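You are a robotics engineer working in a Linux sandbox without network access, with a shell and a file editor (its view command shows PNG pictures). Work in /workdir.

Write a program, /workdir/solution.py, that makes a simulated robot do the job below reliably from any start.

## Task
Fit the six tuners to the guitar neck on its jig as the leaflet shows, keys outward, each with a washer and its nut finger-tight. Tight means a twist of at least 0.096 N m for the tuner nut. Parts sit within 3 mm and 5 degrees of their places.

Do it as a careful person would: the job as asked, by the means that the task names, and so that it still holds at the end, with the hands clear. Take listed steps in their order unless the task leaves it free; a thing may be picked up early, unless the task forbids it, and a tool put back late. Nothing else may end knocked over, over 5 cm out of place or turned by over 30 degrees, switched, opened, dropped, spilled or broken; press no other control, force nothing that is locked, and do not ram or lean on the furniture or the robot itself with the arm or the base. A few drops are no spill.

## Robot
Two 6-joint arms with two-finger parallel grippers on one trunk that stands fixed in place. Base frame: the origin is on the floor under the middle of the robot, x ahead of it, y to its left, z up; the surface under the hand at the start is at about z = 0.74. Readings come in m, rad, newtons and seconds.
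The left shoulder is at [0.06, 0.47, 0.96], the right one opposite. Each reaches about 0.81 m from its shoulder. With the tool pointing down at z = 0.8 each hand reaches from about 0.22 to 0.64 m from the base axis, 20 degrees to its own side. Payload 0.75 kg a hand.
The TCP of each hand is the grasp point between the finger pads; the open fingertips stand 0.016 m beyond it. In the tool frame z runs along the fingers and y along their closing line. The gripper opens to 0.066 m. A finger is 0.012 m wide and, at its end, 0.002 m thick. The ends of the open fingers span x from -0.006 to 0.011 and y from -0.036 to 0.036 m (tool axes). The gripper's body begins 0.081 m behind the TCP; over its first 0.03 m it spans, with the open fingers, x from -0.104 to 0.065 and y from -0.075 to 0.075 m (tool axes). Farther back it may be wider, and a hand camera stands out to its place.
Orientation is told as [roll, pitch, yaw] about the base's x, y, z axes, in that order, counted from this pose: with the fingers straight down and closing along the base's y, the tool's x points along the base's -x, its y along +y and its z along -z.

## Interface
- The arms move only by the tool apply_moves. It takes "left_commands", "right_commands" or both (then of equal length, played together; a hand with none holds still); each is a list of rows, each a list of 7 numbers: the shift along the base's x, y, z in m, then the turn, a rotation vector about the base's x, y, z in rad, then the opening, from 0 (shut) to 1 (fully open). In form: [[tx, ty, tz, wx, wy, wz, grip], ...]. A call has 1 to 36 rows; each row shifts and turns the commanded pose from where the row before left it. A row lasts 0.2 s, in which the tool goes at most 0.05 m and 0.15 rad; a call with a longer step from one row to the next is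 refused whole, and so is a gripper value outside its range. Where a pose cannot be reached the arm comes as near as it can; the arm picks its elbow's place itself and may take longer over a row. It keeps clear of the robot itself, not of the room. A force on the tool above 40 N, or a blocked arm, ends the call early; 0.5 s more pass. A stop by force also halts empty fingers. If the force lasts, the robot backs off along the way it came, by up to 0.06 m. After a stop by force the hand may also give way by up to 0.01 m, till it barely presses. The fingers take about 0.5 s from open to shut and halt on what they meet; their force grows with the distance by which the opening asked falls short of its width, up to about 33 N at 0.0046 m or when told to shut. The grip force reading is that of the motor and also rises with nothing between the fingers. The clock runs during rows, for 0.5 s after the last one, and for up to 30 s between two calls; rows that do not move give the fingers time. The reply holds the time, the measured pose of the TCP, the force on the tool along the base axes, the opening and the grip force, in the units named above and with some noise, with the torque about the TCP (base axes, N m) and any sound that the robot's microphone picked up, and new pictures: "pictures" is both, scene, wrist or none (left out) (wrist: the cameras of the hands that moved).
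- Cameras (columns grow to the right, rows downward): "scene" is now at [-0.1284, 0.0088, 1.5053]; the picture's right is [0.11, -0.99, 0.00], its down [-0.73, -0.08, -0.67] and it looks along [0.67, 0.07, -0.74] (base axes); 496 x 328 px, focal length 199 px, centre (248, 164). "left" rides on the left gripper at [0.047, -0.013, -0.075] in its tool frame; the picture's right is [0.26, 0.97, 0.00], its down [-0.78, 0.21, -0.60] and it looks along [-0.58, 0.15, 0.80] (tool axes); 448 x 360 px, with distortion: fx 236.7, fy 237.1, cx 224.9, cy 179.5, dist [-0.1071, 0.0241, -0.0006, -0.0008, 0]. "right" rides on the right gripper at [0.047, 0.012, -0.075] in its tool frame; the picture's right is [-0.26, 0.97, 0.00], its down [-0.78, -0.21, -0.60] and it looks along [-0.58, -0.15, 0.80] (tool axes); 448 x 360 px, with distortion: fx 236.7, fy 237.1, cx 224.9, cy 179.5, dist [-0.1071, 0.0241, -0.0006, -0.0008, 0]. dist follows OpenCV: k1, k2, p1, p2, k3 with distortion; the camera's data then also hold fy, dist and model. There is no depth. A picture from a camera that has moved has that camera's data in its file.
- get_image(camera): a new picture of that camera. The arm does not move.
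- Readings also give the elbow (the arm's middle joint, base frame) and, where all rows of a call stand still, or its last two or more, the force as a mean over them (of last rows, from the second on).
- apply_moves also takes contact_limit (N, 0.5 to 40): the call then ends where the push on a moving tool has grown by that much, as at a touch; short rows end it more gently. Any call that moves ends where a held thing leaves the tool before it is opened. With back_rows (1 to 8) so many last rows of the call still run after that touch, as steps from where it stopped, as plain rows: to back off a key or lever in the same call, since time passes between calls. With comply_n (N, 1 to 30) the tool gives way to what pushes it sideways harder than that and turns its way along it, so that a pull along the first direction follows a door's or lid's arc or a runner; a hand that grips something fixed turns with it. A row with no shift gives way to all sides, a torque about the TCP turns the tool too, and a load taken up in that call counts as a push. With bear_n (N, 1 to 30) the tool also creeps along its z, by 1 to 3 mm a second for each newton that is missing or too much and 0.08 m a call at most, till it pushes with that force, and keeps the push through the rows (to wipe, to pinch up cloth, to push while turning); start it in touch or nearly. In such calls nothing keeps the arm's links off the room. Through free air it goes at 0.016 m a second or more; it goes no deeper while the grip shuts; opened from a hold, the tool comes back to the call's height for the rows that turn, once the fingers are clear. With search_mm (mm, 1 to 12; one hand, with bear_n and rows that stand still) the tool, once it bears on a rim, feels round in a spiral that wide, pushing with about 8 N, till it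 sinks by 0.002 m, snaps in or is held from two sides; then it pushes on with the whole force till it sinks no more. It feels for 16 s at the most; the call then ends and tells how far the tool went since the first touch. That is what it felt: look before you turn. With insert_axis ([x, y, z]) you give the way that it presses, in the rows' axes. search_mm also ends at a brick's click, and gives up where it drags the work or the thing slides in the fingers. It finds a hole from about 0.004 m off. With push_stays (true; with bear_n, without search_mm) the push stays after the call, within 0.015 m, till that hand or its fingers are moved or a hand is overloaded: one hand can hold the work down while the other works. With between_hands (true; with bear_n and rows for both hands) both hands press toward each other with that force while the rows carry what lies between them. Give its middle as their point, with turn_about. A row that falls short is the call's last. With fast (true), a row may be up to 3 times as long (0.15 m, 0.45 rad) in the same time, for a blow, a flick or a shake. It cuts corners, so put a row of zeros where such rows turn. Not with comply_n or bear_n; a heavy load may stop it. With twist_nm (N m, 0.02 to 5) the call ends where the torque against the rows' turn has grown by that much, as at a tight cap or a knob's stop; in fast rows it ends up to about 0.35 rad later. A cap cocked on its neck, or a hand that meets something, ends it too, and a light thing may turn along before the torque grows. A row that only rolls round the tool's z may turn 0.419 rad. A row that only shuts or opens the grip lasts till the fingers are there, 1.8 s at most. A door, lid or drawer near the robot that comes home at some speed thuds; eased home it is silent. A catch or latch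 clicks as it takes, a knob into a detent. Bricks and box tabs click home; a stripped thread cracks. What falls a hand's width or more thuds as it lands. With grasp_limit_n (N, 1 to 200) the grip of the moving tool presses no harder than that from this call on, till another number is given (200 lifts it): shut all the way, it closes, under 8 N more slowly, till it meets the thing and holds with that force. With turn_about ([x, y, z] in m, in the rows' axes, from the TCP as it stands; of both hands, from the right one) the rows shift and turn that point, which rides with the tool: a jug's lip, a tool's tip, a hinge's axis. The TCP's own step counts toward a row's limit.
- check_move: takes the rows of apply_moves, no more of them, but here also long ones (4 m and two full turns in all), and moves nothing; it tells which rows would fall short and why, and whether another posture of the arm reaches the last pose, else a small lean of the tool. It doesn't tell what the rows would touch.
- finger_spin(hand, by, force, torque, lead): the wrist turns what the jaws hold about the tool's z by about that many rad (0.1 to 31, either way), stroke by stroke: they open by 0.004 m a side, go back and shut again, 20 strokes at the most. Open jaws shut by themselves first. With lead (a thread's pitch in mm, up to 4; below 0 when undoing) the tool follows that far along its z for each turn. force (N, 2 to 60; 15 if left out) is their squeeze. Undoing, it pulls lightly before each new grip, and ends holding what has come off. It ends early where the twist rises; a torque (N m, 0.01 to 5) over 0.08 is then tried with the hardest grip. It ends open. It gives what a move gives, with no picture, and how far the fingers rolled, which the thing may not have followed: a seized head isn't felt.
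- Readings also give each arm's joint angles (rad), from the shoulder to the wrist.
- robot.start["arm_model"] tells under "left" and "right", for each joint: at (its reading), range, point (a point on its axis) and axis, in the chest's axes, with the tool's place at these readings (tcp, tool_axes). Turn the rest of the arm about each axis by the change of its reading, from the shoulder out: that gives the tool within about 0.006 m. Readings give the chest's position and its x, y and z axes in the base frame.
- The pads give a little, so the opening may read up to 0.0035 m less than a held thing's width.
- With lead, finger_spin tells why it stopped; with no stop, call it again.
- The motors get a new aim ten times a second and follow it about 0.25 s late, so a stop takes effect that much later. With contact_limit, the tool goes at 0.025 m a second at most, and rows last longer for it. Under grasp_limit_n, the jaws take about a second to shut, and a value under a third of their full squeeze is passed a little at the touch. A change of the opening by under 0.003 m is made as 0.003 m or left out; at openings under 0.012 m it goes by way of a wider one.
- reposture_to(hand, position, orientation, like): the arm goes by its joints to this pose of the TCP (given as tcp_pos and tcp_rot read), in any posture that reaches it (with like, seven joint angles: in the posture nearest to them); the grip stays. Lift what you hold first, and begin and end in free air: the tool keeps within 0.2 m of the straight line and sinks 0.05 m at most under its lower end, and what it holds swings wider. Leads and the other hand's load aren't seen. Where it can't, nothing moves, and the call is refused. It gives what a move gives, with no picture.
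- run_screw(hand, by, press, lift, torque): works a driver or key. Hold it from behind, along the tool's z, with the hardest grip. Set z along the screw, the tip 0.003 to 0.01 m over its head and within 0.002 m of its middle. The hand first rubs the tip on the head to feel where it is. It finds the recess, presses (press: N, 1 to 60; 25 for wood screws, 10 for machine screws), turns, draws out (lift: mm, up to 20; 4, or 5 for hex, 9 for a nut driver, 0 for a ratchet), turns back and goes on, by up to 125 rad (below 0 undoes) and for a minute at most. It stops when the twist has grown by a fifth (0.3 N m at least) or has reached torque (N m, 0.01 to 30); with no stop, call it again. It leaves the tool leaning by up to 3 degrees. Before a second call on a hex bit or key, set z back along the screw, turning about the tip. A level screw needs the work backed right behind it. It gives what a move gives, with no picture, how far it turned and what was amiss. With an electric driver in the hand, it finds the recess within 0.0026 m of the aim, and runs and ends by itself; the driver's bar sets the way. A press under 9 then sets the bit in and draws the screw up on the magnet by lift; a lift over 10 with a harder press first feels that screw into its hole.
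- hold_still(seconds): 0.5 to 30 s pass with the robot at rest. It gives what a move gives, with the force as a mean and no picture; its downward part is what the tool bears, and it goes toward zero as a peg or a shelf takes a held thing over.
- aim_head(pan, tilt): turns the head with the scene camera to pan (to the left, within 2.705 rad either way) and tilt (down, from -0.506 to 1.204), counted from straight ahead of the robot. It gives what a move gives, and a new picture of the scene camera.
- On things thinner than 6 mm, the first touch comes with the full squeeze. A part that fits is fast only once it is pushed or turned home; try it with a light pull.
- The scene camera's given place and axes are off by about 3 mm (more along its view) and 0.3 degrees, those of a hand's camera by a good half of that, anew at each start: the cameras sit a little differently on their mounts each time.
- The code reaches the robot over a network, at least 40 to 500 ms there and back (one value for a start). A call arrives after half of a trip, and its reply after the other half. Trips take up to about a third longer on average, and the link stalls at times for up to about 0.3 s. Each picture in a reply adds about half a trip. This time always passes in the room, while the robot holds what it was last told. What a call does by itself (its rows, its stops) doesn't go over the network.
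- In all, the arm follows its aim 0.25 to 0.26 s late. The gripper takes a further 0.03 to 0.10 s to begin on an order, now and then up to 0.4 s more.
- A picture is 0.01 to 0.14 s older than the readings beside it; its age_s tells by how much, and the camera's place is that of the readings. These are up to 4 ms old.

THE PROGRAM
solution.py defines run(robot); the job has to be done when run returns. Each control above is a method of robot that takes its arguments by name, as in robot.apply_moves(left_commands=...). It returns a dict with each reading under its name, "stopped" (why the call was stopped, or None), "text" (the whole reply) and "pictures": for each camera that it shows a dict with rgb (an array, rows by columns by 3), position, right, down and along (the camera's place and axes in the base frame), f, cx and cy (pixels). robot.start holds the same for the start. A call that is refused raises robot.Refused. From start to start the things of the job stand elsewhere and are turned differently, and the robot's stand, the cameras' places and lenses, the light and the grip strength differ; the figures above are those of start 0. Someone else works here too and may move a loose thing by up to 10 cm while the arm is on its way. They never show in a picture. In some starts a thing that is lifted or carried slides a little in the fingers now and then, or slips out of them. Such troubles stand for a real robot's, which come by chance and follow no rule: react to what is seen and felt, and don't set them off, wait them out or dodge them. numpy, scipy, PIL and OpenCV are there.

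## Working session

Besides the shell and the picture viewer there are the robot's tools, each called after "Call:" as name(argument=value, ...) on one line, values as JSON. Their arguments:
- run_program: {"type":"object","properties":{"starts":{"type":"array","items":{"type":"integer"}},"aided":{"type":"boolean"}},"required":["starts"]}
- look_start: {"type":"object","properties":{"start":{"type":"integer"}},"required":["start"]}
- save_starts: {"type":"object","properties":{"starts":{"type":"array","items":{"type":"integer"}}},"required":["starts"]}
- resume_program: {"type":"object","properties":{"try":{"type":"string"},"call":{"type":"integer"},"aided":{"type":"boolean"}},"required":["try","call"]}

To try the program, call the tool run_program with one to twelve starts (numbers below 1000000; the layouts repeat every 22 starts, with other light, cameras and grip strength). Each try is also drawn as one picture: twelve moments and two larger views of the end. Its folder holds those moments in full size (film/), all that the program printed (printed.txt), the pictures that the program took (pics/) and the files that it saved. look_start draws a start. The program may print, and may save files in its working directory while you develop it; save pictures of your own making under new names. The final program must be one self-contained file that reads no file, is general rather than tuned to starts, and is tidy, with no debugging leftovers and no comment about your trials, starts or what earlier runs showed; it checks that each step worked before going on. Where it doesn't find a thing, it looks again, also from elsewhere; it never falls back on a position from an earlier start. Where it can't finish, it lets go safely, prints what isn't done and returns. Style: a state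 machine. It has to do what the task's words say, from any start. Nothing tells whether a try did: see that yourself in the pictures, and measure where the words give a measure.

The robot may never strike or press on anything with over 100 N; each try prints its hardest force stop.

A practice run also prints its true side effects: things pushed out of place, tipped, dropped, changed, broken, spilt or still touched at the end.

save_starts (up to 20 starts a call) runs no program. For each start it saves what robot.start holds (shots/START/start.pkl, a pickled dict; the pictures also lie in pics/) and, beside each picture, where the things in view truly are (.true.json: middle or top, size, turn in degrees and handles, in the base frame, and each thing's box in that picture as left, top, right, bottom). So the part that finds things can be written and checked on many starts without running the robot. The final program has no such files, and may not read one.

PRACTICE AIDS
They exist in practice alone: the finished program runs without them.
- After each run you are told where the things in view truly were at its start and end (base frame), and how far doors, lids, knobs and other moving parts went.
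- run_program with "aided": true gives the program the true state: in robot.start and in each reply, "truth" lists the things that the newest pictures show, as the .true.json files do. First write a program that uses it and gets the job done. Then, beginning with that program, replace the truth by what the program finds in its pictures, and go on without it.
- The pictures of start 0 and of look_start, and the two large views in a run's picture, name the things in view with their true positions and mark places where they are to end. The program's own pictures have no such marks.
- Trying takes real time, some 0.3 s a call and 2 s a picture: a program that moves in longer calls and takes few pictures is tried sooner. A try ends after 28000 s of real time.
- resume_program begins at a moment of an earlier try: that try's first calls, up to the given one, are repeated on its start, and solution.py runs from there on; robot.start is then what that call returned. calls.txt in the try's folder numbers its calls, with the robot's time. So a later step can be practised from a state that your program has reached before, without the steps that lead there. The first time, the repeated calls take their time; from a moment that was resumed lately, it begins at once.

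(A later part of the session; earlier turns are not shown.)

```bash
cd /workdir/dev; cat src/45_neck.py src/50_board.py src/60_room.py src/70_job.py
```

```text
# ---------------------------------------------------------------- the neck
# Its frame stands on the headstock's face, amid the six holes, with the heel along +y.

HEAD_THICKNESS, HOLE_RADIUS, FRETBOARD_TOP = 0.015, 0.00522, 0.012
NECK_BALANCE, NECK_SEAT = 0.243, 0.022
HEAD = np.array([[-0.012, -0.086], [0.041, -0.072], [0.039, 0.06], [0.024, 0.077], [-0.024, 0.077], [-0.039, 0.06],
                 [-0.041, -0.066]])
HEAD_POINTS = lattice(steps(-0.041, 0.041, 0.004), steps(-0.082, 0.09, 0.004), [0])
NECK_POINTS = np.vstack([HEAD_POINTS, lattice(steps(-0.027, 0.027, 0.006), steps(0.094, 0.548, 0.006), [FRETBOARD_TOP + 0.002])])
HEAD_PATTERN = Pattern(3 * MM, (rectangle(-0.056, 0.056, -0.1, 0.14), -1), (rectangle(-0.024, 0.024, 0.07, 0.1), 1), (HEAD, 1))
HOLES_PATTERN = Pattern(MM, *[(disc(seat, radius), value) for radius, value in ((0.009, 1), (0.005, -1)) for seat in SEATS])


def head_outline(view, T):
    points, tangents, normals = polygon(HEAD, 0, 0.003)
    rim = ~facing(view, T, points, normals) & (points[:, 1] < 0.07)
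    return [Edges(view.red, *joined([circle(seat, HOLE_RADIUS, 20) for seat in SEATS]), 25),
            Edges(view.rgb, points[rim], tangents[rim], normals[rim], 20)]


def spot_neck(scene, guess):
    return HEAD_PATTERN.search(scene, scene.red - scene.blue, guess, np.array([0.2, 0.3]), range(-30, 31, 5))


def locate_neck(view, guess, reach=0.06, turn=24):
    rough, _ = HOLES_PATTERN.search(view, view.red, guess, reach, np.arange(-turn, turn + 1, 3))
    return Fit(view, head_outline, rough, spread(5, 5, 3, 4), (8, 6, 4, 2.5, 1.5, 1.5))


# ---------------------------------------------------------------- the peg board, washers and nuts
# A washer's or nut's frame stands in the middle of its top face; a nut has flats towards +x and -x.

BOARD, BOARD_TOP, PEG_TOP = rectangle(-0.0725, 0.0725, -0.055, 0.055), TABLE + 0.012, 0.008
WASHER_RADIUS, WASHER_THICKNESS = 0.009, 0.0016
NUT_WIDTH, NUT_THICKNESS, BORE_RADIUS, THREAD_PITCH = 0.014, 0.0063, 0.005, 0.001
HEXAGON = circle((0, 0, 0), NUT_WIDTH / np.sqrt(3), 6)[0][:, :2] @ rot_z(np.pi / 2)[:2, :2].T
WASHER_PEGS = lattice([-0.051, -0.017], [-0.034, 0, 0.034], [PEG_TOP + WASHER_THICKNESS])
NUT_PEGS = lattice([0.017, 0.051], [-0.034, 0, 0.034], [PEG_TOP + NUT_THICKNESS])
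BOARD_POINTS = lattice(steps(-0.0725, 0.0725, 0.005), steps(-0.055, 0.055, 0.005), [0])
BOARD_PATTERN = Pattern(3 * MM, (grown(BOARD, 0.015), -1), (BOARD, 1),
                        *[(disc(peg, 0.011), 0) for peg in (*WASHER_PEGS, *NUT_PEGS)])


def board_outline(view, T):
    points, tangents, normals = polygon(BOARD, 0, 0.005, 0.06)
    wall = facing(view, T, points, normals)
    return [Edges(view.blue, points[k], tangents[k], -normals[k], 20, weight) for k, weight in ((~wall, 1.0), (wall, 0.2))]


def spot_board(scene, guess):
    return BOARD_PATTERN.search(scene, scene.blue, guess, 0.3, range(-90, 90, 6))


def locate_board(view, guess, reach=0.11):
    rough, _ = BOARD_PATTERN.search(view, view.blue, guess, reach, np.arange(-36, 37, 3))
    return Fit(view, board_outline, rough, spread(4, 1.5, 0.3, 3), (8, 6, 4, 2.5, 1.5))


def brass_end_ahead(view, board):
    """The full board's pose, turned so that +x points to the nuts."""
    rings = np.vstack([circle(peg, 0.0061, 12)[0] for peg in NUT_PEGS])
    return max([board, board @ flat((0, 0, 0), np.pi)],
               key=lambda T: np.nansum(sample(view.green - view.blue, view.project(place(T, rings)))))


def washer_outline(view, T):
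    parts = []
    for radius, outward in ((WASHER_RADIUS, 1), (HOLE_RADIUS, -1)):
        points, tangents, normals = circle((0, 0, 0), radius, int(radius * 4400))
        wall = facing(view, T, points, outward * normals)
        parts.append((points - UP * WASHER_THICKNESS * wall[:, None], tangents, outward * normals))
    return [Edges(view.rgb.max(2), *joined(parts), 12)]


def nut_outline(view, T):
    top, bottom = polygon(HEXAGON, 0, 0.0012), polygon(HEXAGON, -NUT_THICKNESS, 0.0012)
    wall = facing(view, T, top[0], top[2])
    return [Edges(view.rgb, *joined([top, [column[wall] for column in bottom], circle((0, 0, 0), BORE_RADIUS, 24)]), 14)]


class Ring:
    """A kind of part that goes from a peg of the board over a post."""

    def __init__(self, name, pegs, outline, width, thickness, reach_down, azimuths, pinch, shut):
        self.name, self.pegs, self.outline, self.width, self.thickness = name, pegs, outline, width, thickness
        self.pinch, self.shut, self.opening = pinch, shut, width + 0.012
        self.body = cylinder(WASHER_RADIUS, -thickness, 0)
        self.leans, azimuths = lattice(RING_LEANS, azimuths, [0]).T[:2]
        self.grips = np.array([tips_at(-UP * reach_down, a * DEG, lean * DEG) for lean, a in zip(self.leans, azimuths)])

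    def locate(self, view, guess, reach):
        return best_fit(view, self.outline, around(guess, reach), spread(2, 0.5, 1.5, 5))


RING_LEANS = [0, 12, 22, 30, -12, -22, -30, -36, -41, -45, -48, -51]
HEAD_FACE = NECK_SEAT + POCKET_DEPTH
WASHER_TOP = HEAD_FACE + WASHER_THICKNESS
LOOSE_NUT_TOP, TIGHT_NUT_TOP = 0.0402, WASHER_TOP + NUT_THICKNESS
WASHER = Ring("washer", WASHER_PEGS, washer_outline, 2 * WASHER_RADIUS, WASHER_THICKNESS, 0.004, range(0, 360, 10), 0.0153, 0.0145)
NUT = Ring("nut", NUT_PEGS, nut_outline, NUT_WIDTH, NUT_THICKNESS, 0.005, range(30, 360, 60), 0.0126, 0)


# ---------------------------------------------------------------- what stands where

STAND_POINTS = np.vstack([lattice([STAND_FRONT + 0.008], steps(-0.7, 0.7, 0.008), steps(0.77, STAND_TOP + 0.008, 0.012)),
                          lattice([0.08, 0.11, 0.14], steps(-0.7, 0.7, 0.02), [STAND_TOP + 0.008])])
LEAFLET_POINTS = np.array([[LEAFLET_SLOPE * z - 0.008, y, z] for y in steps(-LEAFLET_SIZE[0] - 0.008, LEAFLET_SIZE[0] + 0.008, 0.012)
                           for z in steps(0, LEAFLET_SIZE[1] + 0.008, 0.012)])


class Room:
    """The last seen poses of the things on the table."""

    def __init__(self):
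        self.plate = self.leaflet = self.neck = self.board = None
        self.loose_tuners = []
        self.used_spots = []
        self.neck_on = False
        self.seated, self.washers, self.nuts, self.tight = [], [], [], []
        self.full_pegs = {kind.name: list(range(6)) for kind in (WASHER, NUT)}

    def seat(self, index):
        """The pose of a tuner in its pocket, key outward."""
        return self.plate @ flat(SEATS[index] - UP * POCKET_DEPTH, 0 if SEATS[index, 0] > 0 else np.pi)

    def obstacles(self, apart_from=None):
        """Points on everything that the gripper must not touch, leaving out the part at the given pose and what lies under it."""
        things = [(np.eye(4), STAND_POINTS), (self.plate, JIG_POINTS), (self.leaflet, LEAFLET_POINTS),
                  (self.neck, NECK_POINTS), (self.board, BOARD_POINTS)]
        parts = [(T, TUNER_POINTS) for T in self.loose_tuners + [self.seat(k) for k in self.seated]]
        parts += [(self.seat(k), cylinder(WASHER_RADIUS, WASHER_TOP, TIGHT_NUT_TOP)) for k in self.tight]
        if self.board is not None:
            parts += [(self.board @ flat([*peg[:2], 0]), cylinder(WASHER_RADIUS, PEG_TOP, PEG_TOP + NUT_THICKNESS))
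                      for peg in (*WASHER_PEGS, *NUT_PEGS)]
        things += [(T, points) for T, points in parts if apart_from is None or apart(T, apart_from) > 0.008]
        points = np.vstack([place(T, points) for T, points in things if T is not None])
        if self.neck_on and apart_from is not None and apart(apart_from, self.plate) < 0.06:
            points = points[points[:, 2] > self.neck[2, 3] + MM]
        return points


def apart(A, B):
    return norm(A[:2, 3] - B[:2, 3])


# ---------------------------------------------------------------- the job

SURVEY_SPOTS = [(0.3, -0.32), (0.5, -0.4), (0.65, -0.2), (0.28, -0.12), (0.61, -0.03), (0.42, 0.05), (0.58, 0.15), (0.68, -0.38),
                (0.68, -0.08), (0.24, -0.42), (0.22, -0.22), (0.22, -0.03), (0.42, -0.25), (0.42, -0.1), (0.55, -0.12),
                (0.42, -0.52), (0.6, -0.52), (0.42, 0.22), (0.55, 0.05), (0.3, 0.12)]

TUNER_LEANS, TUNER_AZIMUTHS = lattice([0, 12, 22, 30, 38, 45, -12, -24, -36, -44, -51], range(0, 360, 10), [0]).T[:2]
TUNER_GRIPS = np.array([tool_at(UP * (0.025 if lean > -40 else 0.029), attitude(azimuth * DEG, lean * DEG),
                                PINCH + UP * (0 if lean > -40 else 0.003)) for lean, azimuth in zip(TUNER_LEANS, TUNER_AZIMUTHS)])
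CARRYING_COST = 0.6 * (TUNER_LEANS / 45) ** 2
SEATING_COST = (CARRYING_COST + np.where(TUNER_LEANS < -24, np.inf, 1.2 * (TUNER_LEANS / 45) ** 2)
                + np.interp(np.abs(wrap(TUNER_AZIMUTHS, 360)), [0, 40, 70, 100, 135, 160], [4, 2.5, 0.6, 0, 0, 0.4]))
REGRIP_COST = 2.0


NECK_GRIPS = [tool_at([0, NECK_BALANCE, 0.003 + 0.024 * np.sin(tilt * DEG) * 0.4], rot_y(tilt * DEG) @ attitude(yaw * DEG, lean * DEG), [0, 0, 0.006])
              for tilt in (0, 8, 15, 22) for lean, yaw in ((0, -90), (0, 90), (-15, -90), (-30, -90))]
NECK_OPENING = 0.06

RING_GRIP = 10
STROKE_OPENING, STROKE_GRIP, SNUG_TWIST, TIGHT_TWIST = 0.03, 23, 0.1, 0.16
LOWEST_TIPS = WASHER_TOP + 0.0019
FLAT = 60 * DEG


class Job:
    """A state machine: each state is a method that does one step, checks it and returns the next state."""

    def __init__(self, robot):
        self.robot = robot
        self.left, self.right = self.hands = [Hand(robot, name) for name in ("left", "right")]
        self.room = Room()
        self.hand = self.held = None
        self.setbacks = 0

    def next_step(self):
        room = self.room
        if len(room.seated) < 6:
            return self.choose_tuner
        if not room.neck_on:
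            return self.find_neck
        if len(room.tight) < len(room.nuts):
            return self.plan_strokes
        if len(room.tight) < 6:
            return self.choose_ring
        return self.finish

    def finish(self):
        for hand in self.hands:
            self.park(hand)

    # ------------------------------------------------------------ looking

    def park(self, hand):
        spot = frame(attitude(0, 0), hand.shoulder + [0.24, 0.05 * np.sign(hand.shoulder[1]), 0])
        if norm(hand.pose[:3, 3] - spot[:3, 3]) > 0.03:
            hand.travel(spot, 0.87)

    def take(self, hand):
        """Have the table to this hand alone."""
        self.park(self.left if hand is self.right else self.right)
        return hand

    def overview(self, pan=0.0):
        for hand in self.hands:
            self.park(hand)
        return View(self.robot.aim_head(pan=pan, tilt=0.9)["pictures"]["scene"])

    def viewpoints(self, hand, target, distance):
        """Free poses from which the hand's camera looks at the target, with a cost for each."""
        eye = hand.mount[:3, 3] + hand.mount[:3, 2] * distance
        poses = np.array([tool_at(target, attitude(yaw * DEG, lean * DEG), eye)
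                          for yaw in range(0, 360, 12) for lean in (37, 25, 12, 0, -12, -24)])
        obstacles = self.room.obstacles()
        poses = poses[hand.margin(poses) > 0.1]
        poses = [T for T in poses if OPEN_HAND.clearance(T, obstacles) > 0.012]
        return [(tilt_of(T @ hand.mount @ frame(rot_y(np.pi))) + 0.08 * abs(hand.joints_for(T)[5] - hand.joints[5])
                 + 0.3 * (hand is self.left), hand, T) for T in poses]

    def look_at(self, target, distance, hands=None, alone=True):
        """A hand picture of the target, from as nearly above as an arm can get."""
        for further in (1, 1.3, 1.7):
            choices = [c for hand in hands or self.hands for c in self.viewpoints(hand, target, distance * further)]
            if choices:
                _, hand, T = min(choices, key=lambda choice: choice[0])
                if alone:
                    self.take(hand)
                hand.grip = 1.0
                hand.travel(T)
                return hand.look()
        raise Trouble("no camera gets a view of the place")

    def relocate(self, guess, locate, distance, in_scene, hands=None):
        """A view and a fit of a thing, which may have been moved since it was last seen."""
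        for _ in range(4):
            view = self.look_at(guess[:3, 3], distance, hands)
            fit = locate(view, guess)
            trace("relocate", round(fit.share, 2), (fit.pose[:3, 3] - guess[:3, 3]) * 1e3, wrap(yaw_of(fit.pose) - yaw_of(guess)) / DEG)
            if fit.share > 0.5 and apart(fit.pose, guess) < 0.035:
                return view, fit.pose
            guess = level(fit.pose, guess[2, 3]) if fit.share > 0.5 else in_scene(self.overview(), guess)[0]
        raise Trouble("the neck or the peg board is no longer to be found")

    def sight_board(self):
        view, pose = self.relocate(self.room.board, locate_board, 0.2, spot_board)
        self.room.board = level(pose, BOARD_TOP)
        return view

    def sight_loose_neck(self):
        view, pose = self.relocate(self.room.neck, locate_neck, 0.2, spot_neck, [self.right])
        self.room.neck = level(pose, TABLE + HEAD_THICKNESS)
        return view

    # ------------------------------------------------------------ getting ready

    def find_things(self):
        room = self.room
        for pan in (0.0, 0.2, -0.2):
            scene = self.overview(pan)
            room.plate, plate = PLATE_PATTERN.search(scene, is_red(scene) * 100.0, flat([0.48, 0, PLATE_TOP]),
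                                                     np.array([0.2, 0.3]), (-5, 0, 5))
            room.leaflet, leaflet = find_leaflet(scene, room.plate)
            scene.hide(place(room.plate, JIG_POINTS))
            room.neck, neck = spot_neck(scene, flat([0.33, 0, TABLE + HEAD_THICKNESS]))
            room.board, board = spot_board(scene, flat([0.5, -0.2, BOARD_TOP]))
            trace("scores", plate, leaflet, neck, board)
            if min(plate, leaflet, neck, board) > 0.3:
                for hand in self.hands:
                    hand.leaflet = room.leaflet
                return self.calibrate_arms
        raise Trouble("the jig, the neck or the peg board was not found")

    def calibrate_arms(self):
        sightings = {}
        for hand in self.hands:
            self.take(hand)
            poses = []
            for distance in (0.187, 0.24, 0.3):
                if len(poses) < 20:
                    poses += [T for _, _, T in self.viewpoints(hand, self.room.plate[:3, 3], distance) if T[2, 3] > 0.81]
            chosen = [max(poses, key=lambda T: hand.joints_for(T)[5])]
            while len(chosen) < 6:
                chosen.append(max(poses, key=lambda T: min(angle_between(T, S) + 3 * norm(T[:3, 2] - S[:3, 2]) for S in chosen)))
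            views, sightings[hand] = [], []
            for T in sorted(chosen, key=lambda T: hand.joints_for(T)[5]):
                hand.travel(T)
                views.append(hand.look())
                fit = locate_plate(views[-1], self.room.plate)
                if fit.share > 0.5:
                    sightings[hand].append((hand.joints, inverse(views[-1].pose) @ fit.pose))
            hand.mount, share = fit_mount(hand, views)
            trace(hand.name, len(sightings[hand]), "fingers", share)
        self.room.plate, misfit = calibrate(sightings, self.room.plate)
        trace("plate", self.room.plate[:3, 3] * 1e3, yaw_of(self.room.plate) / DEG, misfit)
        return self.survey

    def note_tuners(self, view):
        """Add the loose tuners that the picture shows to the list, or put their poses right."""
        room = self.room
        for fit in find_tuners(view):
            T = level(fit.pose, TABLE)
            if min(apart(T, room.seat(k)) for k in range(6)) > 0.03:
                room.loose_tuners = [S for S in room.loose_tuners if apart(S, T) > 0.018] + [T]

    def survey(self):
        room = self.room
        view = self.sight_board()
        room.board = brass_end_ahead(view, room.board)
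        self.note_tuners(view)
        self.note_tuners(self.sight_loose_neck())
        trace("board", room.board[:3, 3] * 1e3, yaw_of(room.board) / DEG, "neck", room.neck[:3, 3] * 1e3, yaw_of(room.neck) / DEG)
        return self.search_tuners

    def search_tuners(self):
        room = self.room
        for spot in SURVEY_SPOTS:
            if len(room.loose_tuners) + len(room.seated) >= 6:
                break
            self.note_tuners(self.look_at(np.array([*spot, TABLE]), 0.22))
        trace([(*(T[:2, 3] * 1e3).round(), round(yaw_of(T) / DEG)) for T in room.loose_tuners])
        if not room.loose_tuners:
            raise Trouble("no more tuners were found")
        return self.choose_tuner
```

```bash
cd /workdir/dev; cat src/71_tuners.py src/72_neck.py
```

```text
    # ------------------------------------------------------------ tuners into the pockets

    def efforts(self, part, grips, opening=None):
        """For each hand and grip, how awkward it is at the part's pose; with an opening, also whether it is free."""
        poses = part @ grips
        margins = np.array([np.minimum(hand.margin(poses), hand.margin(raised(poses, 0.06))) for hand in self.hands])
        costs = np.where(margins > 0.01, 0.15 / (0.05 + np.abs(margins)), np.inf)
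        if opening:
            shape, obstacles = Shape(opening), self.room.obstacles(apart_from=part)
            obstacles = obstacles[norm(obstacles - part[:3, 3], 1) < 0.26]
            for k in np.flatnonzero(np.isfinite(costs).any(0)):
                gap = shape.clearance(poses[k], obstacles)
                costs[:, k] += np.interp(gap, [0.002, 0.006], [1, 0]) if gap > 0.002 else np.inf
        return costs

    def free_spots(self, tuner):
        """Poses on the bare table, amid the things that are known to stand on it, where this tuner could be set down."""
        room = self.room
        known = np.array([T[:2, 3] for T in (room.plate, room.neck, room.board, *room.loose_tuners)] + room.used_spots)
        faces = ConvexHull(known).equations
        obstacles = room.obstacles(apart_from=tuner)[::3, :2]
        spots = [*lattice(steps(0.24, 0.72, 0.03), steps(-0.5, 0.2, 0.03), [0])[:, :2], tuner[:2, 3]]
        spots = [p for p in spots if (faces[:, :2] @ p + faces[:, 2]).max() < 0.01 and norm(obstacles - p, 1).min() > 0.05]
        return [flat([*p, TABLE], yaw) for p in spots for yaw in np.arange(0, 360, 30) * DEG + p.sum() * 50]

    def farthest_seat(self, done):
        return max(set(range(6)) - set(done), key=lambda k: norm(self.room.seat(k)[:3, 3] - self.right.shoulder))

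    def choose_tuner(self):
        """Choose a tuner and a grip that puts it into the next pocket, or else sets it down where such a grip will do."""
        room = self.room
        if not room.loose_tuners:
            return self.search_tuners
        self.seat = self.farthest_seat(room.seated)
        seating = self.efforts(room.seat(self.seat), TUNER_GRIPS, 0.024) + SEATING_COST
        picks = [self.efforts(T, TUNER_GRIPS, 0.032) + CARRYING_COST for T in room.loose_tuners]
        plans = [(pick + seating, 0, T, None) for pick, T in zip(picks, room.loose_tuners)]
        if min(plan[0].min() for plan in plans) > seating.min() + REGRIP_COST:
            for pick, T in zip(picks, room.loose_tuners):
                def by_way_of(spot, opening=None):
                    there = self.efforts(spot, TUNER_GRIPS, opening)
                    onward = min((there + CARRYING_COST + seating).min(), 20 + 30 * norm(spot[:3, 3] - self.right.shoulder))
                    return pick + there, REGRIP_COST + onward + 2 * apart(spot, T), T, spot

                rough = sorted(map(by_way_of, self.free_spots(T)), key=lambda plan: plan[0].min() + plan[1])
                plans += [by_way_of(plan[3], 0.032) for plan in rough[:24:3]]
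        costs, onward, self.tuner, self.spot = min(plans, key=lambda plan: plan[0].min() + plan[1])
        if not np.isfinite(costs.min()):
            raise Trouble("no tuner can be reached")
        hand, grip = np.unravel_index(costs.argmin(), costs.shape)
        self.hand, self.grip = self.hands[hand], TUNER_GRIPS[grip]
        trace("plan", self.hand.name, self.tuner[:2, 3] * 1e3, "lean", TUNER_LEANS[grip], "az", TUNER_AZIMUTHS[grip], "cost", round(costs.min(), 2),
              "seat", self.seat, "spot", None if self.spot is None else (self.spot[:2, 3] * 1e3, round(onward, 1)))
        return self.pick_tuner

    def forget(self, tuner):
        self.room.used_spots.append(tuner[:2, 3])
        self.room.loose_tuners = [T for T in self.room.loose_tuners if apart(T, tuner) > 0.018]

    def pick_tuner(self):
        room, hand, planned = self.room, self.hand, self.tuner
        view = self.look_at(place(planned, [0.012, 0, 0.01]), 0.17, [hand])
        self.forget(planned)
        self.note_tuners(view)
        tuner = min(room.loose_tuners, key=lambda T: apart(T, planned), default=None)
        if tuner is None or apart(tuner, planned) > 0.012 or angle_between(tuner, planned) > 10 * DEG:
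            trace("tuner not at its place")
            return self.search_tuners
        hand.grip = 0.03 / FULL_OPENING
        hand.travel(raised(tuner @ self.grip, 0.03))
        good_view = (tuner @ self.grip @ hand.mount)[2, 2] < -0.4
        if good_view:
            fit = Fit(hand.look(), whole_tuner_outline, tuner, spread(3, 0.3, 0.1, 5))
            trace("near", fit.count, round(fit.share, 2), (fit.pose[:3, 3] - tuner[:3, 3]) * 1e3)
            if fit.share < 0.45:
                return self.choose_tuner
            tuner = level(fit.pose, TABLE)
        self.forget(tuner)
        hand.go(tuner @ self.grip, 0.008)
        hand.settle(tuner @ self.grip, PINCH)
        hand.set_opening(0, grasp_limit_n=FULL_GRIP)
        if not 0.0045 < hand.opening < 0.0105:
            trace("bad grip", hand.opening)
            self.let_go(hand, 0.03)
            return self.search_tuners
        if good_view:
            tuner = Fit(hand.look(), whole_tuner_outline, tuner, spread(2, 0.1, 0.5, 2), (4, 2.5, 1.5, 1.5)).pose
        self.hold(tuner, 0.003)
        return self.seat_tuner if self.spot is None else self.set_tuner_down

    def hold(self, part, least_opening):
        self.held, self.least_opening = inverse(self.hand.pose) @ part, least_opening

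    def let_go(self, hand, opening, rise=0.03):
        self.held = None
        hand.set_opening(opening)
        hand.go(raised(hand.pose, rise), 0.01)

    def carry(self, goal, height):
        self.hand.travel(goal, height)
        self.check_grip()

    def check_grip(self):
        if self.hand.opening < self.least_opening:
            raise Lost("a part slipped out of the fingers")

    def set_tuner_down(self):
        hand = self.hand
        goal = self.spot @ inverse(self.held)
        self.carry(raised(goal, 0.008), CLEAR_LEVEL + 0.02)
        hand.settle(raised(goal, 0.004), self.held[:3, 3], across=3 * MM, height=1.5 * MM, angle=2 * DEG)
        self.lower(goal, -1.0 * MM, 5)
        self.check_grip()
        self.room.loose_tuners.append(level(hand.pose @ self.held, TABLE))
        self.let_go(hand, 0.026)
        return self.choose_tuner

    def lower(self, goal, depth, most, step=1.5 * MM):
        """Take the held part down in small steps until it is at the depth over its goal; gives the height reached."""
        for _ in range(most):
            error = self.hand.error(goal, self.held[:3, 3])
            if -error[2] < depth:
                break
            self.hand.nudge(np.r_[0.7 * error[:2], -step], self.held[:3, 3])
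        return -self.hand.error(goal, self.held[:3, 3])[2]

    def seat_tuner(self):
        """Line the tuner up just over its pocket, by one picture of both, and lower it in."""
        room, hand = self.room, self.hand
        rim = raised(room.seat(self.seat), POCKET_DEPTH)
        self.carry(raised(rim @ inverse(self.held), 0.007), CLEAR_LEVEL + 0.02)
        for attempt in range(5):
            for turn in range(7):
                view = hand.look()
                fit = tuner_in_hand(view, hand.pose @ self.held)
                d = inverse(hand.pose @ self.held) @ fit.pose
                if turn == 0:
                    trace("in hand", fit.count, round(fit.share, 2), d[:3, 3] * 1e3, rotvec(d[:3, :3]) / DEG)
                if fit.share > 0.45 and (turn == 0 or norm(d[:3, 3]) > 1.2 * MM or angle_between(d, np.eye(4)) > 3 * DEG):
                    self.held = inverse(hand.pose) @ fit.pose
                plate = Fit(view, plate_outline, room.plate, spread(1, 1, 0.1, 0.1), (4, 3, 2, 1.5)).pose
                goal = plate @ inverse(room.plate) @ rim @ inverse(self.held)
                twist = rotvec(goal[:3, :3] @ hand.pose[:3, :3].T)
                if abs(twist[2]) < 0.5 * DEG and norm(twist[:2]) < 2 * DEG:
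                    break
                hand.go(raised(goal, 0.005))
                self.check_grip()
            settled = hand.settle(raised(goal, 0.0015), self.held[:3, 3], across=0.2 * MM, height=0.9 * MM, angle=np.pi, tries=40)
            height = self.lower(goal, -2.5 * MM, 4)
            trace("  try", attempt, "turns", turn, settled, "height %.1f" % (height * 1e3), (plate[:3, 3] - room.plate[:3, 3]) * 1e3)
            self.check_grip()
            if height < -1.3 * MM:
                self.let_go(hand, 0.024)
                return self.check_tuner
            hand.nudge(UP * 0.007)
        raise Trouble("a tuner does not go into its pocket")

    def check_tuner(self):
        room, hand = self.room, self.hand
        hand.set_opening(0.045)
        view = hand.look()
        plate = Fit(view, plate_outline, room.plate, spread(1, 1, 0.1, 0.1), (4, 3, 2, 1.5)).pose
        seat = plate @ inverse(room.plate) @ room.seat(self.seat)
        trace("truth", [(t['tilt'], t['foot_top_z']) for t in truths(self.robot, 'tuner') if norm(np.array(t['centre'][:2]) - place(seat, [0.0145, 0, 0])[:2]) < 0.02])
        if sits_flat(view, seat):
            room.seated.append(self.seat)
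            return self.next_step
        hand.set_opening(0.024)
        hand.go(seat @ self.grip, 0.008)
        hand.settle(seat @ self.grip, PINCH)
        hand.set_opening(0, grasp_limit_n=FULL_GRIP)
        self.hold(raised(seat, 0.002), 0.003)
        return self.seat_tuner

    # ------------------------------------------------------------ the neck onto the posts

    def find_neck(self):
        self.sight_loose_neck()
        return self.pick_neck

    def track_neck(self, guess, reach=0.02):
        """The neck's pose as the right hand's camera sees it."""
        view = self.right.look()
        fit = best_fit(view, head_outline, [raised(guess, k * 0.004) for k in range(-6, 3)], spread(2, 3, 1.5, 1))
        if fit.share < 0.6:
            fit = max(fit, locate_neck(view, guess, reach, 9), key=lambda fit: fit.count)
        trace("  neck", round(fit.share, 2), (fit.pose[:3, 3] - self.room.plate[:3, 3] - UP * NECK_SEAT) * 1e3, rotvec(fit.pose[:3, :3] @ self.room.plate[:3, :3].T) / DEG, "vs guess", (fit.pose[:3, 3] - guess[:3, 3]) * 1e3, "op %.1f" % (self.left.opening * 1e3), self.left.reply["left_ft_force"])
        if fit.share < 0.45:
            raise Trouble("the headstock is out of sight")
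        return fit.pose

    def pick_neck(self):
        """The left hand takes the neck where it balances, while the right hand's camera watches the headstock."""
        room = self.room
        self.hand = hand = self.left
        self.goal = raised(room.plate, NECK_SEAT)
        hand.grip = NECK_OPENING / FULL_OPENING
        grips = [G for G in NECK_GRIPS
                 if hand.margin(np.array([raised(T, h) @ G for T in (room.neck, self.goal) for h in (0, 0.05)])).min() > 0.02]
        if not grips:
            raise Trouble("the neck is out of reach")
        hand.travel(raised(room.neck @ grips[0], 0.08))
        self.grip = next((G for G in grips if hand.allows(moved(room.neck @ G, [-0.003, 0, 0]))), grips[-1])
        trace("neck grip", [k for k, G in enumerate(NECK_GRIPS) if G is self.grip], (room.neck @ self.grip)[:3, 3] * 1e3)
        hand.travel(raised(room.neck @ self.grip, 0.035))
        neck = self.track_neck(room.neck)
        if apart(neck, room.neck) > 0.004 or angle_between(neck, room.neck) > 4 * DEG:
            return self.find_neck
        hand.settle(raised(room.neck @ self.grip, 0.028), across=1.5 * MM, height=3 * MM, angle=1.5 * DEG)
        hand.go(room.neck @ self.grip, 0.008)
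        hand.settle(room.neck @ self.grip, across=1.2 * MM, height=1.2 * MM, angle=1.5 * DEG, tries=6)
        hand.set_opening(0, grasp_limit_n=FULL_GRIP)
        if not 0.04 < hand.opening < 0.054:
            self.let_go(hand, NECK_OPENING, 0.06)
            return self.find_neck
        self.hold(self.track_neck(room.neck), 0.03)
        return self.carry_neck

    def follow_neck(self):
        """See anew how the neck lies in the hand; gives its pose."""
        hand = self.left
        self.check_grip()
        neck = self.track_neck(hand.pose @ self.held)
        self.held = inverse(hand.pose) @ neck
        return neck

    def carry_neck(self):
        room, hand = self.room, self.left
        hand.go(raised(hand.pose, 0.012), 0.004)
        room.neck = self.follow_neck()
        lifted = raised(self.goal, 0.05)
        view = self.look_at(lifted[:3, 3] - UP * 0.02, 0.2, [self.right], alone=False)
        plate = Fit(view, plate_outline, room.plate, spread(1, 1, 0.2, 0.2), (4, 3, 2, 1.5))
        trace("plate", plate.share, (plate.pose[:3, 3] - room.plate[:3, 3]) * 1e3, rotvec(plate.pose[:3, :3]) / DEG)
        self.goal = raised(plate.pose, NECK_SEAT)
        hand.go(level(room.neck, lifted[2, 3]) @ inverse(self.held), 0.01)
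        hand.go(raised(self.goal, 0.05) @ inverse(self.held), 0.015)
        return self.align_neck

    def align_neck(self):
        """Bring the holes over the posts, and down to just over the bushes."""
        hand, neck = self.left, self.follow_neck()
        for _ in range(12):
            twist = np.abs(rotvec(neck[:3, :3] @ self.goal[:3, :3].T))
            if (twist < np.array([0.6, 1.2, 0.3]) * DEG).all():
                break
            hand.go(raised(self.goal, 0.041) @ inverse(self.held))
            neck = self.follow_neck()
        for height, across in ((0.037, 0.8), (0.031, 1.0), (0.026, 0.35)):
            hand.settle(raised(self.goal, height) @ inverse(self.held), self.held[:3, 3], across * MM, 1.2 * MM, np.pi, 16)
            self.follow_neck()
        return self.lower_neck

    def lower_neck(self):
        """Feel the holes onto the bushes and let the neck down."""
        hand, held = self.left, self.held
        for k in range(14):
            miss = self.goal[:3, 3] - (hand.pose @ self.held)[:3, 3]
            lag = hand.error(self.goal @ inverse(held), held[:3, 3])[2] - miss[2]
            trace("lag %.1f" % (lag * 1e3))
            if -miss[2] < 0.019 or lag > 0.007:
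                break
            stuck = lag > 0.0015
            dither = 0.7 * MM * stuck * np.array([np.cos(2.4 * k), np.sin(2.4 * k)])
            hand.nudge(np.r_[0.8 * miss[:2] + dither, -(0.6 if stuck else 1.5) * MM], held[:3, 3])
            self.follow_neck()
        if (hand.pose @ self.held)[2, 3] - self.goal[2, 3] > 0.019:
            hand.go(raised(hand.pose, 0.022), 0.005)
            return self.align_neck
        hand.go(raised(hand.pose, (self.goal @ inverse(held))[2, 3] - 0.002 - hand.pose[2, 3]), 0.002)
        self.track_neck(self.goal)
        self.let_go(hand, NECK_OPENING + 0.002, 0.06)
        return self.check_neck

    def check_neck(self):
        room = self.room
        room.neck = self.track_neck(raised(self.goal, 0.016))
        trace(truths(self.robot, "guitar neck"), [(t['tilt'], t['foot_top_z']) for t in truths(self.robot, 'tuner')])
        if norm(room.neck[:3, 3] - self.goal[:3, 3]) > 2.5 * MM:
            return self.pick_neck
        room.neck, room.neck_on = raised(room.plate, NECK_SEAT), True
        return self.next_step
```

```bash
cd /workdir/dev; cat src/74_rings.py src/76_nuts.py src/80_recover.py; cat rep.py p.sh pre2.py mv.py lg.py
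```

```text
    # ------------------------------------------------------------ washers and nuts from the board to the posts

    def choose_ring(self):
        """Choose the next post, and a washer or nut for it."""
        room = self.room
        self.kind = kind = WASHER if len(room.washers) < 6 else NUT
        self.seat = self.farthest_seat(room.washers if kind is WASHER else room.nuts)
        pegs = room.full_pegs[kind.name]
        if not pegs:
            raise Trouble(f"no {kind.name} is left on the board")
        self.sight_board()
        self.peg = max(pegs, key=lambda k: norm(place(room.board, kind.pegs[k]) - self.right.shoulder))
        self.ring = room.board @ flat(kind.pegs[self.peg])
        return self.plan_ring

    def plan_ring(self):
        """Choose a hand and a lean that suit both places; the ring may turn about its axis on the way.

        An arm wavers most along its length, so the jaws should close across that.
        """
        kind = self.kind
        foot = self.room.seat(self.seat)[:3, 3]
        picks = self.efforts(self.ring, kind.grips, kind.opening) + np.where(kind.leans < 0, 3, 1.5) * (kind.leans / 45) ** 2
        picks += [0.8 * np.abs((self.ring @ kind.grips)[:, :3, 1] @ unit(self.ring[:3, 3] - hand.shoulder)) for hand in self.hands]
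        yaws = np.arange(0, 360, 10) * DEG
        plans = []
        for lean in RING_LEANS:
            grips = np.array([tips_at(np.zeros(3), yaw, lean * DEG) for yaw in yaws])
            drops = self.efforts(flat(foot + UP * BUSH_TOP), grips, kind.opening - 0.004)
            for hand, pick, drop in zip(self.hands, np.where(kind.leans == lean, picks, np.inf), drops):
                plans.append((pick.min() + drop.min(), hand, pick.argmin(), yaws[drop.argmin()], lean * DEG))
        cost, self.hand, grip, self.yaw, self.lean = min(plans, key=lambda plan: plan[0])
        if not np.isfinite(cost):
            raise Trouble(f"no hand can bring a {kind.name} to its post")
        self.grip = kind.grips[grip]
        trace("plan", kind.name, self.seat, self.hand.name, self.ring[:2, 3] * 1e3, "lean", self.lean / DEG, "yaws", round(heading(self.ring @ self.grip) / DEG), self.yaw / DEG, "cost %.2f" % cost)
        return self.pick_ring

    def pick_ring(self):
        kind, hand = self.kind, self.take(self.hand)
        hand.grip = kind.opening / FULL_OPENING
        hand.travel(raised(self.ring @ self.grip, 0.016))
        fit = kind.locate(hand.look(), self.ring, 3.1 * MM)
        trace("near", fit.count, round(fit.share, 2), (fit.pose[:3, 3] - self.ring[:3, 3]) * 1e3, rotvec(fit.pose[:3, :3] @ self.ring[:3, :3].T) / DEG)
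        if fit.share < 0.5:
            raise Trouble(f"a {kind.name} is not where it was seen")
        ring = flat(fit.pose[:3, 3], yaw_of(fit.pose if kind is NUT else self.ring))
        hand.go(raised(ring @ self.grip, 0.002), 0.007)
        for _ in range(3):
            n = self.robot.n
            hand.straddle(ring @ self.grip, kind.width, np.array([1.8, 0.5, 1.3]) * MM)
            hand.set_opening(kind.shut, grasp_limit_n=RING_GRIP)
            trace("  shut", self.robot.n - n, hand.error(ring @ self.grip, PAD) @ rot_z(heading(hand.pose)) * 1e3, "op %.1f" % (hand.opening * 1e3), [t['tilt'] for t in truths(self.robot, 'fibre washer') if norm(t['centre'][:2] - ring[:2, 3]) < 0.012])
            if kind.pinch + 0.0004 < hand.opening < kind.width + 0.0005:
                self.room.full_pegs[kind.name].remove(self.peg)
                self.hold(ring, kind.pinch)
                self.held[1, 3] = 0
                hand.go(raised(hand.pose, 0.014), 0.004)
                return self.place_ring
            hand.set_opening(kind.opening)
        raise Trouble(f"a {kind.name} can't be gripped")

    def see_posts(self, view, seat):
        """The foot of a post where this picture has it."""
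        fit = Fit(view, posts_outline, self.room.plate, spread(1, 0.4, 0.1, 0.3), (4, 3, 2, 1.5, 1.5))
        trace("  posts", fit.count, round(fit.share, 2), (place(fit.pose, SEATS[seat]) - place(self.room.plate, SEATS[seat])) * 1e3)
        return place(fit.pose, SEATS[seat] - UP * POCKET_DEPTH)

    def place_ring(self):
        """Line the ring up over its post, by pictures that show both, and let it down onto the bush."""
        kind, hand = self.kind, self.hand
        foot = self.room.seat(self.seat)[:3, 3]

        def bottom_at(height):
            return tool_at(foot + UP * (height + kind.thickness), attitude(self.yaw, self.lean), self.held[:3, 3])

        self.carry(bottom_at(POST_TOP + 0.008), CLEAR_LEVEL)
        hand.settle(bottom_at(POST_TOP + 0.006), self.held[:3, 3], across=3 * MM, height=2.5 * MM, angle=1.5 * DEG)
        for height, across in ((POST_TOP + 0.002, 0.6), (BUSH_TOP + 0.003, 0.35 if kind is NUT else 0.6)):
            view = hand.look()
            guess = hand.pose @ self.held
            fit = kind.locate(view, guess, 1.6 * MM)
            if fit.share < 0.5:
                fit = best_fit(view, kind.outline, [T for z in (-2, 0, 2) for T in around(raised(guess, z * MM), 4.6 * MM)], spread(2, 2, 10, 5))
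            trace("in hand", fit.count, round(fit.share, 2), place(inverse(hand.pose), fit.pose[:3, 3]) * 1e3 - self.held[:3, 3] * 1e3, rotvec(fit.pose[:3, :3] @ guess[:3, :3].T) / DEG)
            if fit.share > 0.5:
                self.held = inverse(hand.pose) @ fit.pose
            view.hide(place(hand.pose @ self.held, kind.body), 1)
            foot = self.see_posts(view, self.seat)
            ok = hand.settle(bottom_at(height), self.held[:3, 3], across * MM, 1.2 * MM, np.pi, 25)
            trace("  settled", ok, hand.error(bottom_at(height), self.held[:3, 3]) * 1e3)
            self.check_grip()
        if kind is NUT:
            height = self.lower(bottom_at(LOOSE_NUT_TOP - NUT_THICKNESS), 0.5 * MM, 5, 1.2 * MM)
            trace("  down to %.1f" % (height * 1e3), hand.error(bottom_at(LOOSE_NUT_TOP - NUT_THICKNESS), self.held[:3, 3]) * 1e3, "op %.1f" % (hand.opening * 1e3))
        self.let_go(hand, kind.opening - 0.004, 0.02)
        if kind is WASHER:
            return self.check_washer
        self.room.nuts.append(self.seat)
        self.phase, self.nut_top = self.yaw, LOOSE_NUT_TOP
        return self.plan_strokes

    def check_washer(self):
        room, hand = self.room, self.hand
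        hand.set_opening(0.045)
        view = hand.look()
        foot = self.see_posts(view, self.seat)
        view.hide(np.vstack([cylinder(BUSH_RADIUS, WASHER_TOP, BUSH_TOP), cylinder(POST_RADIUS, BUSH_TOP, POST_TOP)]) + foot, 1)
        fit = Fit(view, washer_outline, flat(foot + UP * WASHER_TOP), spread(0.5, 0.4, 0.5, 0.1), (3, 2, 1.5, 1.5))
        trace("washer", fit.count, round(fit.share, 2), (fit.pose[:3, 3] - foot) * 1e3, [(t['centre'], t['tilt']) for t in truths(self.robot, 'fibre washer') if norm(t['centre'][:2] - foot[:2]) < 0.02])
        if fit.share > 0.6 and norm(fit.pose[:3, 3] - foot - UP * WASHER_TOP) < 1.5 * MM:
            room.washers.append(self.seat)
            return self.next_step
        raise Trouble("a washer is not down on the headstock")

    # ------------------------------------------------------------ turning a nut down

    def plan_strokes(self):
        """Choose the hand and lean that give long strokes well within the arm's range."""
        seat = self.room.seat(self.seat)
        shape, obstacles = Shape(STROKE_OPENING), self.room.obstacles(apart_from=seat)
        yaws = np.arange(0, 360, 5) * DEG
        plans = []
        for lean in np.array([0, -8, -15, -22, -28, -34, -39, -43, -47]) * DEG:
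            poses = np.array([tips_at(place(seat, UP * LOWEST_TIPS), yaw, lean) for yaw in yaws])
            free = np.array([shape.clearance(T, obstacles) > 0.002 for T in poses])
            for hand in self.hands:
                margins = np.where(free, np.minimum(hand.margin(poses), hand.margin(raised(poses, 0.025))), -1)
                for flats in range(1, 6):
                    worst = np.min([np.roll(margins, -k) for k in range(12 * flats + 3)], axis=0)
                    if worst.max() > 0.01:
                        cost = 1 / flats + lean ** 2 + 0.05 / (0.03 + worst.max())
                        plans.append((cost, hand, lean, yaws[worst.argmax()], flats * FLAT + 10 * DEG))
        if not plans:
            raise Trouble("no hand can turn a nut")
        cost, self.hand, self.lean, self.yaw, self.span = min(plans, key=lambda plan: plan[0])
        trace("strokes", self.hand.name, "lean", self.lean / DEG, "from", self.yaw / DEG, "span", self.span / DEG, "cost %.2f" % cost)
        self.foot, self.twist = seat[:3, 3], SNUG_TWIST
        hand = self.take(self.hand)
        hand.grip = 0.045 / FULL_OPENING
        hand.travel(self.stroke_pose(self.stroke_start(), 0.016))
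        return self.check_nut

    def stroke_start(self):
        """The first yaw of the range at which the pads meet two flats."""
        return self.yaw + self.span - (self.yaw + self.span - self.phase) % FLAT

    def stroke_pose(self, yaw, lift=0.0):
        return tips_at(self.foot + UP * (max(self.nut_top - 0.0062, LOWEST_TIPS) + lift), yaw, self.lean)

    def arc(self, start, end, lifts, step=7.6 * DEG):
        count = int(abs(end - start) / step) + 1
        return [self.stroke_pose(start + (end - start) * k, np.interp(k, np.linspace(0, 1, len(lifts)), lifts))
                for k in np.arange(1, count + 1) / count]

    def check_nut(self):
        """See how far down its thread the nut is, and where its flats are."""
        room, hand = self.room, self.hand
        view = hand.look()
        self.foot = self.see_posts(view, self.seat)
        view.hide(cylinder(POST_RADIUS, LOOSE_NUT_TOP, POST_TOP) + self.foot, 1)
        nut = flat(self.foot, self.phase + FLAT / 2)
        guesses = [raised(nut, top) for top in steps(TIGHT_NUT_TOP, LOOSE_NUT_TOP, 1.3 * MM)]
        if self.nut_top == LOOSE_NUT_TOP:
            guesses += around(guesses[-1], 1.6 * MM)
        fit = best_fit(view, nut_outline, [T @ flat((0, 0, 0), yaw * DEG) for T in guesses for yaw in (0, -20, 20)], spread(0.4, 1, 1.5, 8))
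        trace("nut", fit.count, round(fit.share, 2), (fit.pose[:3, 3] - self.foot) * 1e3, rotvec(fit.pose[:3, :3] @ nut[:3, :3].T) / DEG, "expected %.1f" % (self.nut_top * 1e3), [(t['centre'], t['tilt']) for t in truths(self.robot, 'tuner nut') if norm(t['centre'][:2] - self.foot[:2]) < 0.02])
        if fit.share < 0.45:
            raise Trouble("a nut is not on its post")
        top, self.phase = fit.pose[2, 3] - self.foot[2], yaw_of(fit.pose) - FLAT / 2
        if abs(top - self.nut_top) > 1.2 * MM:
            self.nut_top = top
        if self.twist is None and top < TIGHT_NUT_TOP + 1.2 * MM:
            room.tight.append(self.seat)
            return self.next_step
        self.twist = SNUG_TWIST
        hand.grip = STROKE_OPENING / FULL_OPENING
        hand.follow(self.arc(self.hand_yaw(), self.stroke_start(), [0.016, 0.006]))
        return self.grip_nut

    def hand_yaw(self):
        middle = self.yaw + self.span / 2
        return middle + wrap(heading(self.hand.pose) - middle)

    def grip_nut(self):
        """Shut gently on two flats, so that a fingertip that is too low does the washer no harm."""
        hand, goal = self.hand, self.stroke_pose(self.stroke_start())
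        n = self.robot.n
        ok = hand.settle(goal, PAD, across=1.3 * MM, height=0.7 * MM if self.nut_top < 0.0375 else 1.5 * MM, angle=4 * DEG)
        self.anchor = hand.pose
        hand.set_opening(0, grasp_limit_n=8)
        trace("top %.2f" % (self.nut_top * 1e3), "yaw %.0f" % (self.hand_yaw() / DEG), ok, self.robot.n - n, hand.error(goal, PAD) * 1e3, "op %.1f" % (hand.opening * 1e3))
        if abs(hand.opening - NUT_WIDTH) < 0.001:
            return self.turn_nut
        return self.leave_nut

    def turn_nut(self):
        """One clockwise stroke, bit by bit where the thread nears its end.

        The first rise of the twist is followed by a slow, harder stroke that must end the same way.
        """
        hand, start, snug = self.hand, self.stroke_start(), self.twist == TIGHT_TWIST
        end = max(self.yaw, start - 28 * DEG) if snug else self.yaw
        press = -np.interp(self.nut_top, [0.036, 0.039], [0, 0.002])
        path = [self.anchor] + self.arc(start, end, [press, press, press, 0], (2.5 if snug else 7.6) * DEG)
        free_turns = (self.nut_top - TIGHT_NUT_TOP) / THREAD_PITCH - 0.6
        count = len(path) if snug else max(int(free_turns * 360 / 7.6), 4)
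        resisted = False
        while len(path) > 1 and not resisted:
            stopped = hand.follow(path[1:count + 1], since=path[0], twist_nm=self.twist, grasp_limit_n=STROKE_GRIP)["stopped"]
            path, count = path[min(count, len(path) - 1):], 4
            resisted = stopped or hand.opening > NUT_WIDTH or apart(hand.pose, path[0]) > 0.006
        self.phase = self.hand_yaw()
        self.nut_top -= (start - self.phase) / (2 * np.pi) * THREAD_PITCH
        trace("     turned %.0f" % ((start - self.phase) / DEG), hand.error(path[0], PAD) * 1e3, "op %.1f" % (hand.opening * 1e3), hand.reply[hand.name + "_moment"][2], [(t['centre'][2], t['yaw']) for t in truths(self.robot, 'tuner nut') if norm(t['centre'][:2] - self.foot[:2]) < 0.02])
        if snug and resisted:
            self.twist = None
            return self.leave_nut
        if self.nut_top < TIGHT_NUT_TOP - 1.5 * THREAD_PITCH:
            return self.leave_nut
        if resisted or (snug and start - end > 25 * DEG):
            self.twist = TIGHT_TWIST if resisted else SNUG_TWIST
        hand.set_opening(STROKE_OPENING)
        hand.follow(self.arc(self.phase, self.stroke_start(), [0.003, 0.003, 0.001]), since=None if stopped else path[0])
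        return self.grip_nut

    def leave_nut(self):
        hand = self.hand
        hand.set_opening(STROKE_OPENING)
        hand.go(self.stroke_pose(self.hand_yaw(), 0.016), 0.008)
        hand.set_opening(0.045)
        return self.check_nut

    # ------------------------------------------------------------ when a step fails

    def recover(self):
        self.setbacks += 1
        for hand in self.hands:
            self.let_go(hand, max(hand.opening + 0.012, 0.03), 0.04)
        return self.next_step if self.setbacks < 4 else self.finish


import sys,glob,re,os
# summary of runs: rep.py first [last]
a=int(sys.argv[1]); b=int(sys.argv[2]) if len(sys.argv)>2 else 999
for d in sorted(glob.glob('/workdir/runs/*')):
    n=int(os.path.basename(d).split('_')[0])
    if not a<=n<=b or not os.path.exists(d+'/out.txt'): continue
    L=open(d+'/out.txt').read().split('\n'); st=[l.split()[1] for l in L if l.startswith('== ')]
    c=lambda s: st.count(s)
    print('####',os.path.basename(d),'last:',[l for l in L if l.startswith('== ')][-1][3:],'| pickT',c('pick_tuner'),'seat',c('seat_tuner'),'down',c('set_tuner_down'),'neck',c('pick_neck'),c('align_neck'),'ring',c('pick_ring'),'chkW',c('check_washer'),'plans',c('plan_strokes'),'chkN',c('check_nut'),'strokes',c('turn_nut'))
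    cur=''
    for i,l in enumerate(L):
        if l.startswith('== '): cur=l[3:]
        if l.startswith('!!') or 'Error' in l or ('stopped' in l and 'torque grew' not in l and "['" not in l) or any(w in l for w in ('thud','crack','heard','bad grip','not at its')): print('   ',cur,'|',re.sub(' +',' ',l)[:170])
#!/bin/bash
# ./p.sh [nbytes] [prefix]
cd /workdir/runs; p=${2:-$(ls -d [0-9]* | tail -1 | cut -d_ -f1)}; for d in ${p}_*; do echo "#### $d"; head -c ${1:-6000} $d/out.txt; done
import glob,pickle,sys
exec(''.join(open(_f).read() for _f in sorted(glob.glob('/workdir/dev/src/*.py'))))
trace=print
from plot import plot,grid
np.set_printoptions(suppress=True,linewidth=200,precision=2)
def load(run): return pickle.load(open(f'/workdir/runs/{run}/log.pkl','rb'))
class _H: pass
def views(run,tag=None,hand=None):
    L=load(run); out=[]
    for d in pickle.load(open(f'/workdir/runs/{run}/views.pkl','rb')):
        if (tag and d['tag']!=tag) or (hand and d['hand']!=hand): continue
        h=_H(); h.joints=d['joints']; h.opening=d['opening']; h.pose=d['tool']; h.mount=inverse(d['tool'])@d['pose']
        v=View(L[d['n']][2]['pictures'][d['hand']],h); v.n=d['n']; v.tag=d['tag']; v.hand=d['hand']; v.truth=L[d['n']][2].get('truth'); v.run=run; out.append(v)
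    return out
def sv(name,im): cv2.imwrite('/workdir/v/'+name,np.clip(im,0,255).astype(np.uint8)[...,::-1])
def draw(v,sets,sc=2,crop=None,gamma=1.0,label=None):
    im=cv2.resize((255*(v.rgb/255)**gamma).astype(np.uint8),None,fx=sc,fy=sc,interpolation=cv2.INTER_CUBIC)
    for P,c in zip(sets,[(0,255,0),(0,255,255),(255,0,255),(255,255,0),(60,120,255)]*9):
        if len(P):
            for q in v.project(P): cv2.circle(im,tuple(np.clip(np.round((q+.5)*sc-.5),-9999,9999).astype(int)),1,c,-1)
    if crop is not None:
        c,r=crop; u=np.round((v.project(np.array(c))+.5)*sc).astype(int); r=int(r*sc); im=cv2.copyMakeBorder(im,2*r,2*r,2*r,2*r,0); u=np.clip(u,-r,[448*sc+r,360*sc+r]).astype(int); im=im[u[1]+r:u[1]+3*r,u[0]+r:u[0]+3*r]
    im=np.ascontiguousarray(im[::-1,::-1]); cv2.putText(im,str(label if label is not None else getattr(v,'n','')),(3,14),0,0.5,(255,255,0)); return im
from pre2 import *
import sys
V=views(sys.argv[1]); tags=sys.argv[2].split(',') if len(sys.argv)>2 and sys.argv[2] else None
V=[v for v in V if not tags or v.tag in tags]
if len(sys.argv)>3: V=V[eval('slice(%s)'%sys.argv[3])]
ims=[draw(v,[],2,(place(v.tool,[0,0,0.018]),48),0.8,label='%d %s'%(v.n,v.tag)) for v in V[:40]]
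sv('t.png',grid(ims,8))
from pre2 import *
import sys
run,a,b=sys.argv[1],int(sys.argv[2]),int(sys.argv[3]); hand=sys.argv[4] if len(sys.argv)>4 else 'right'; name=sys.argv[5] if len(sys.argv)>5 else None
L=load(run); base=len(open(f'/workdir/runs/{run}/calls.txt').read().strip().split('\n'))-(len(L)-1)
for i in range(a,b+1):
    if not 0<=i-base<len(L): continue
    n,k,o=L[i-base]
    if 'time' not in o or hand+'_tcp_pos' not in o: print(i,n); continue
    rows=k.get(hand+'_commands'); p=np.array(o[hand+'_tcp_pos'])
    print(i,n[:5],len(rows) if rows else '',np.sum(rows,0)[:3]*1e3 if rows else '', 'g%.2f'%rows[-1][6] if rows else '','p',p*1e3,'op %.1f'%(o[hand+'_opening']*1e3),o[hand+'_grasp_force'],o[hand+'_ft_force'],[(t['centre'],t['tilt']) for t in o.get('truth',[]) if name and name in t['name'] and norm(t['centre']-p)<0.04])
```

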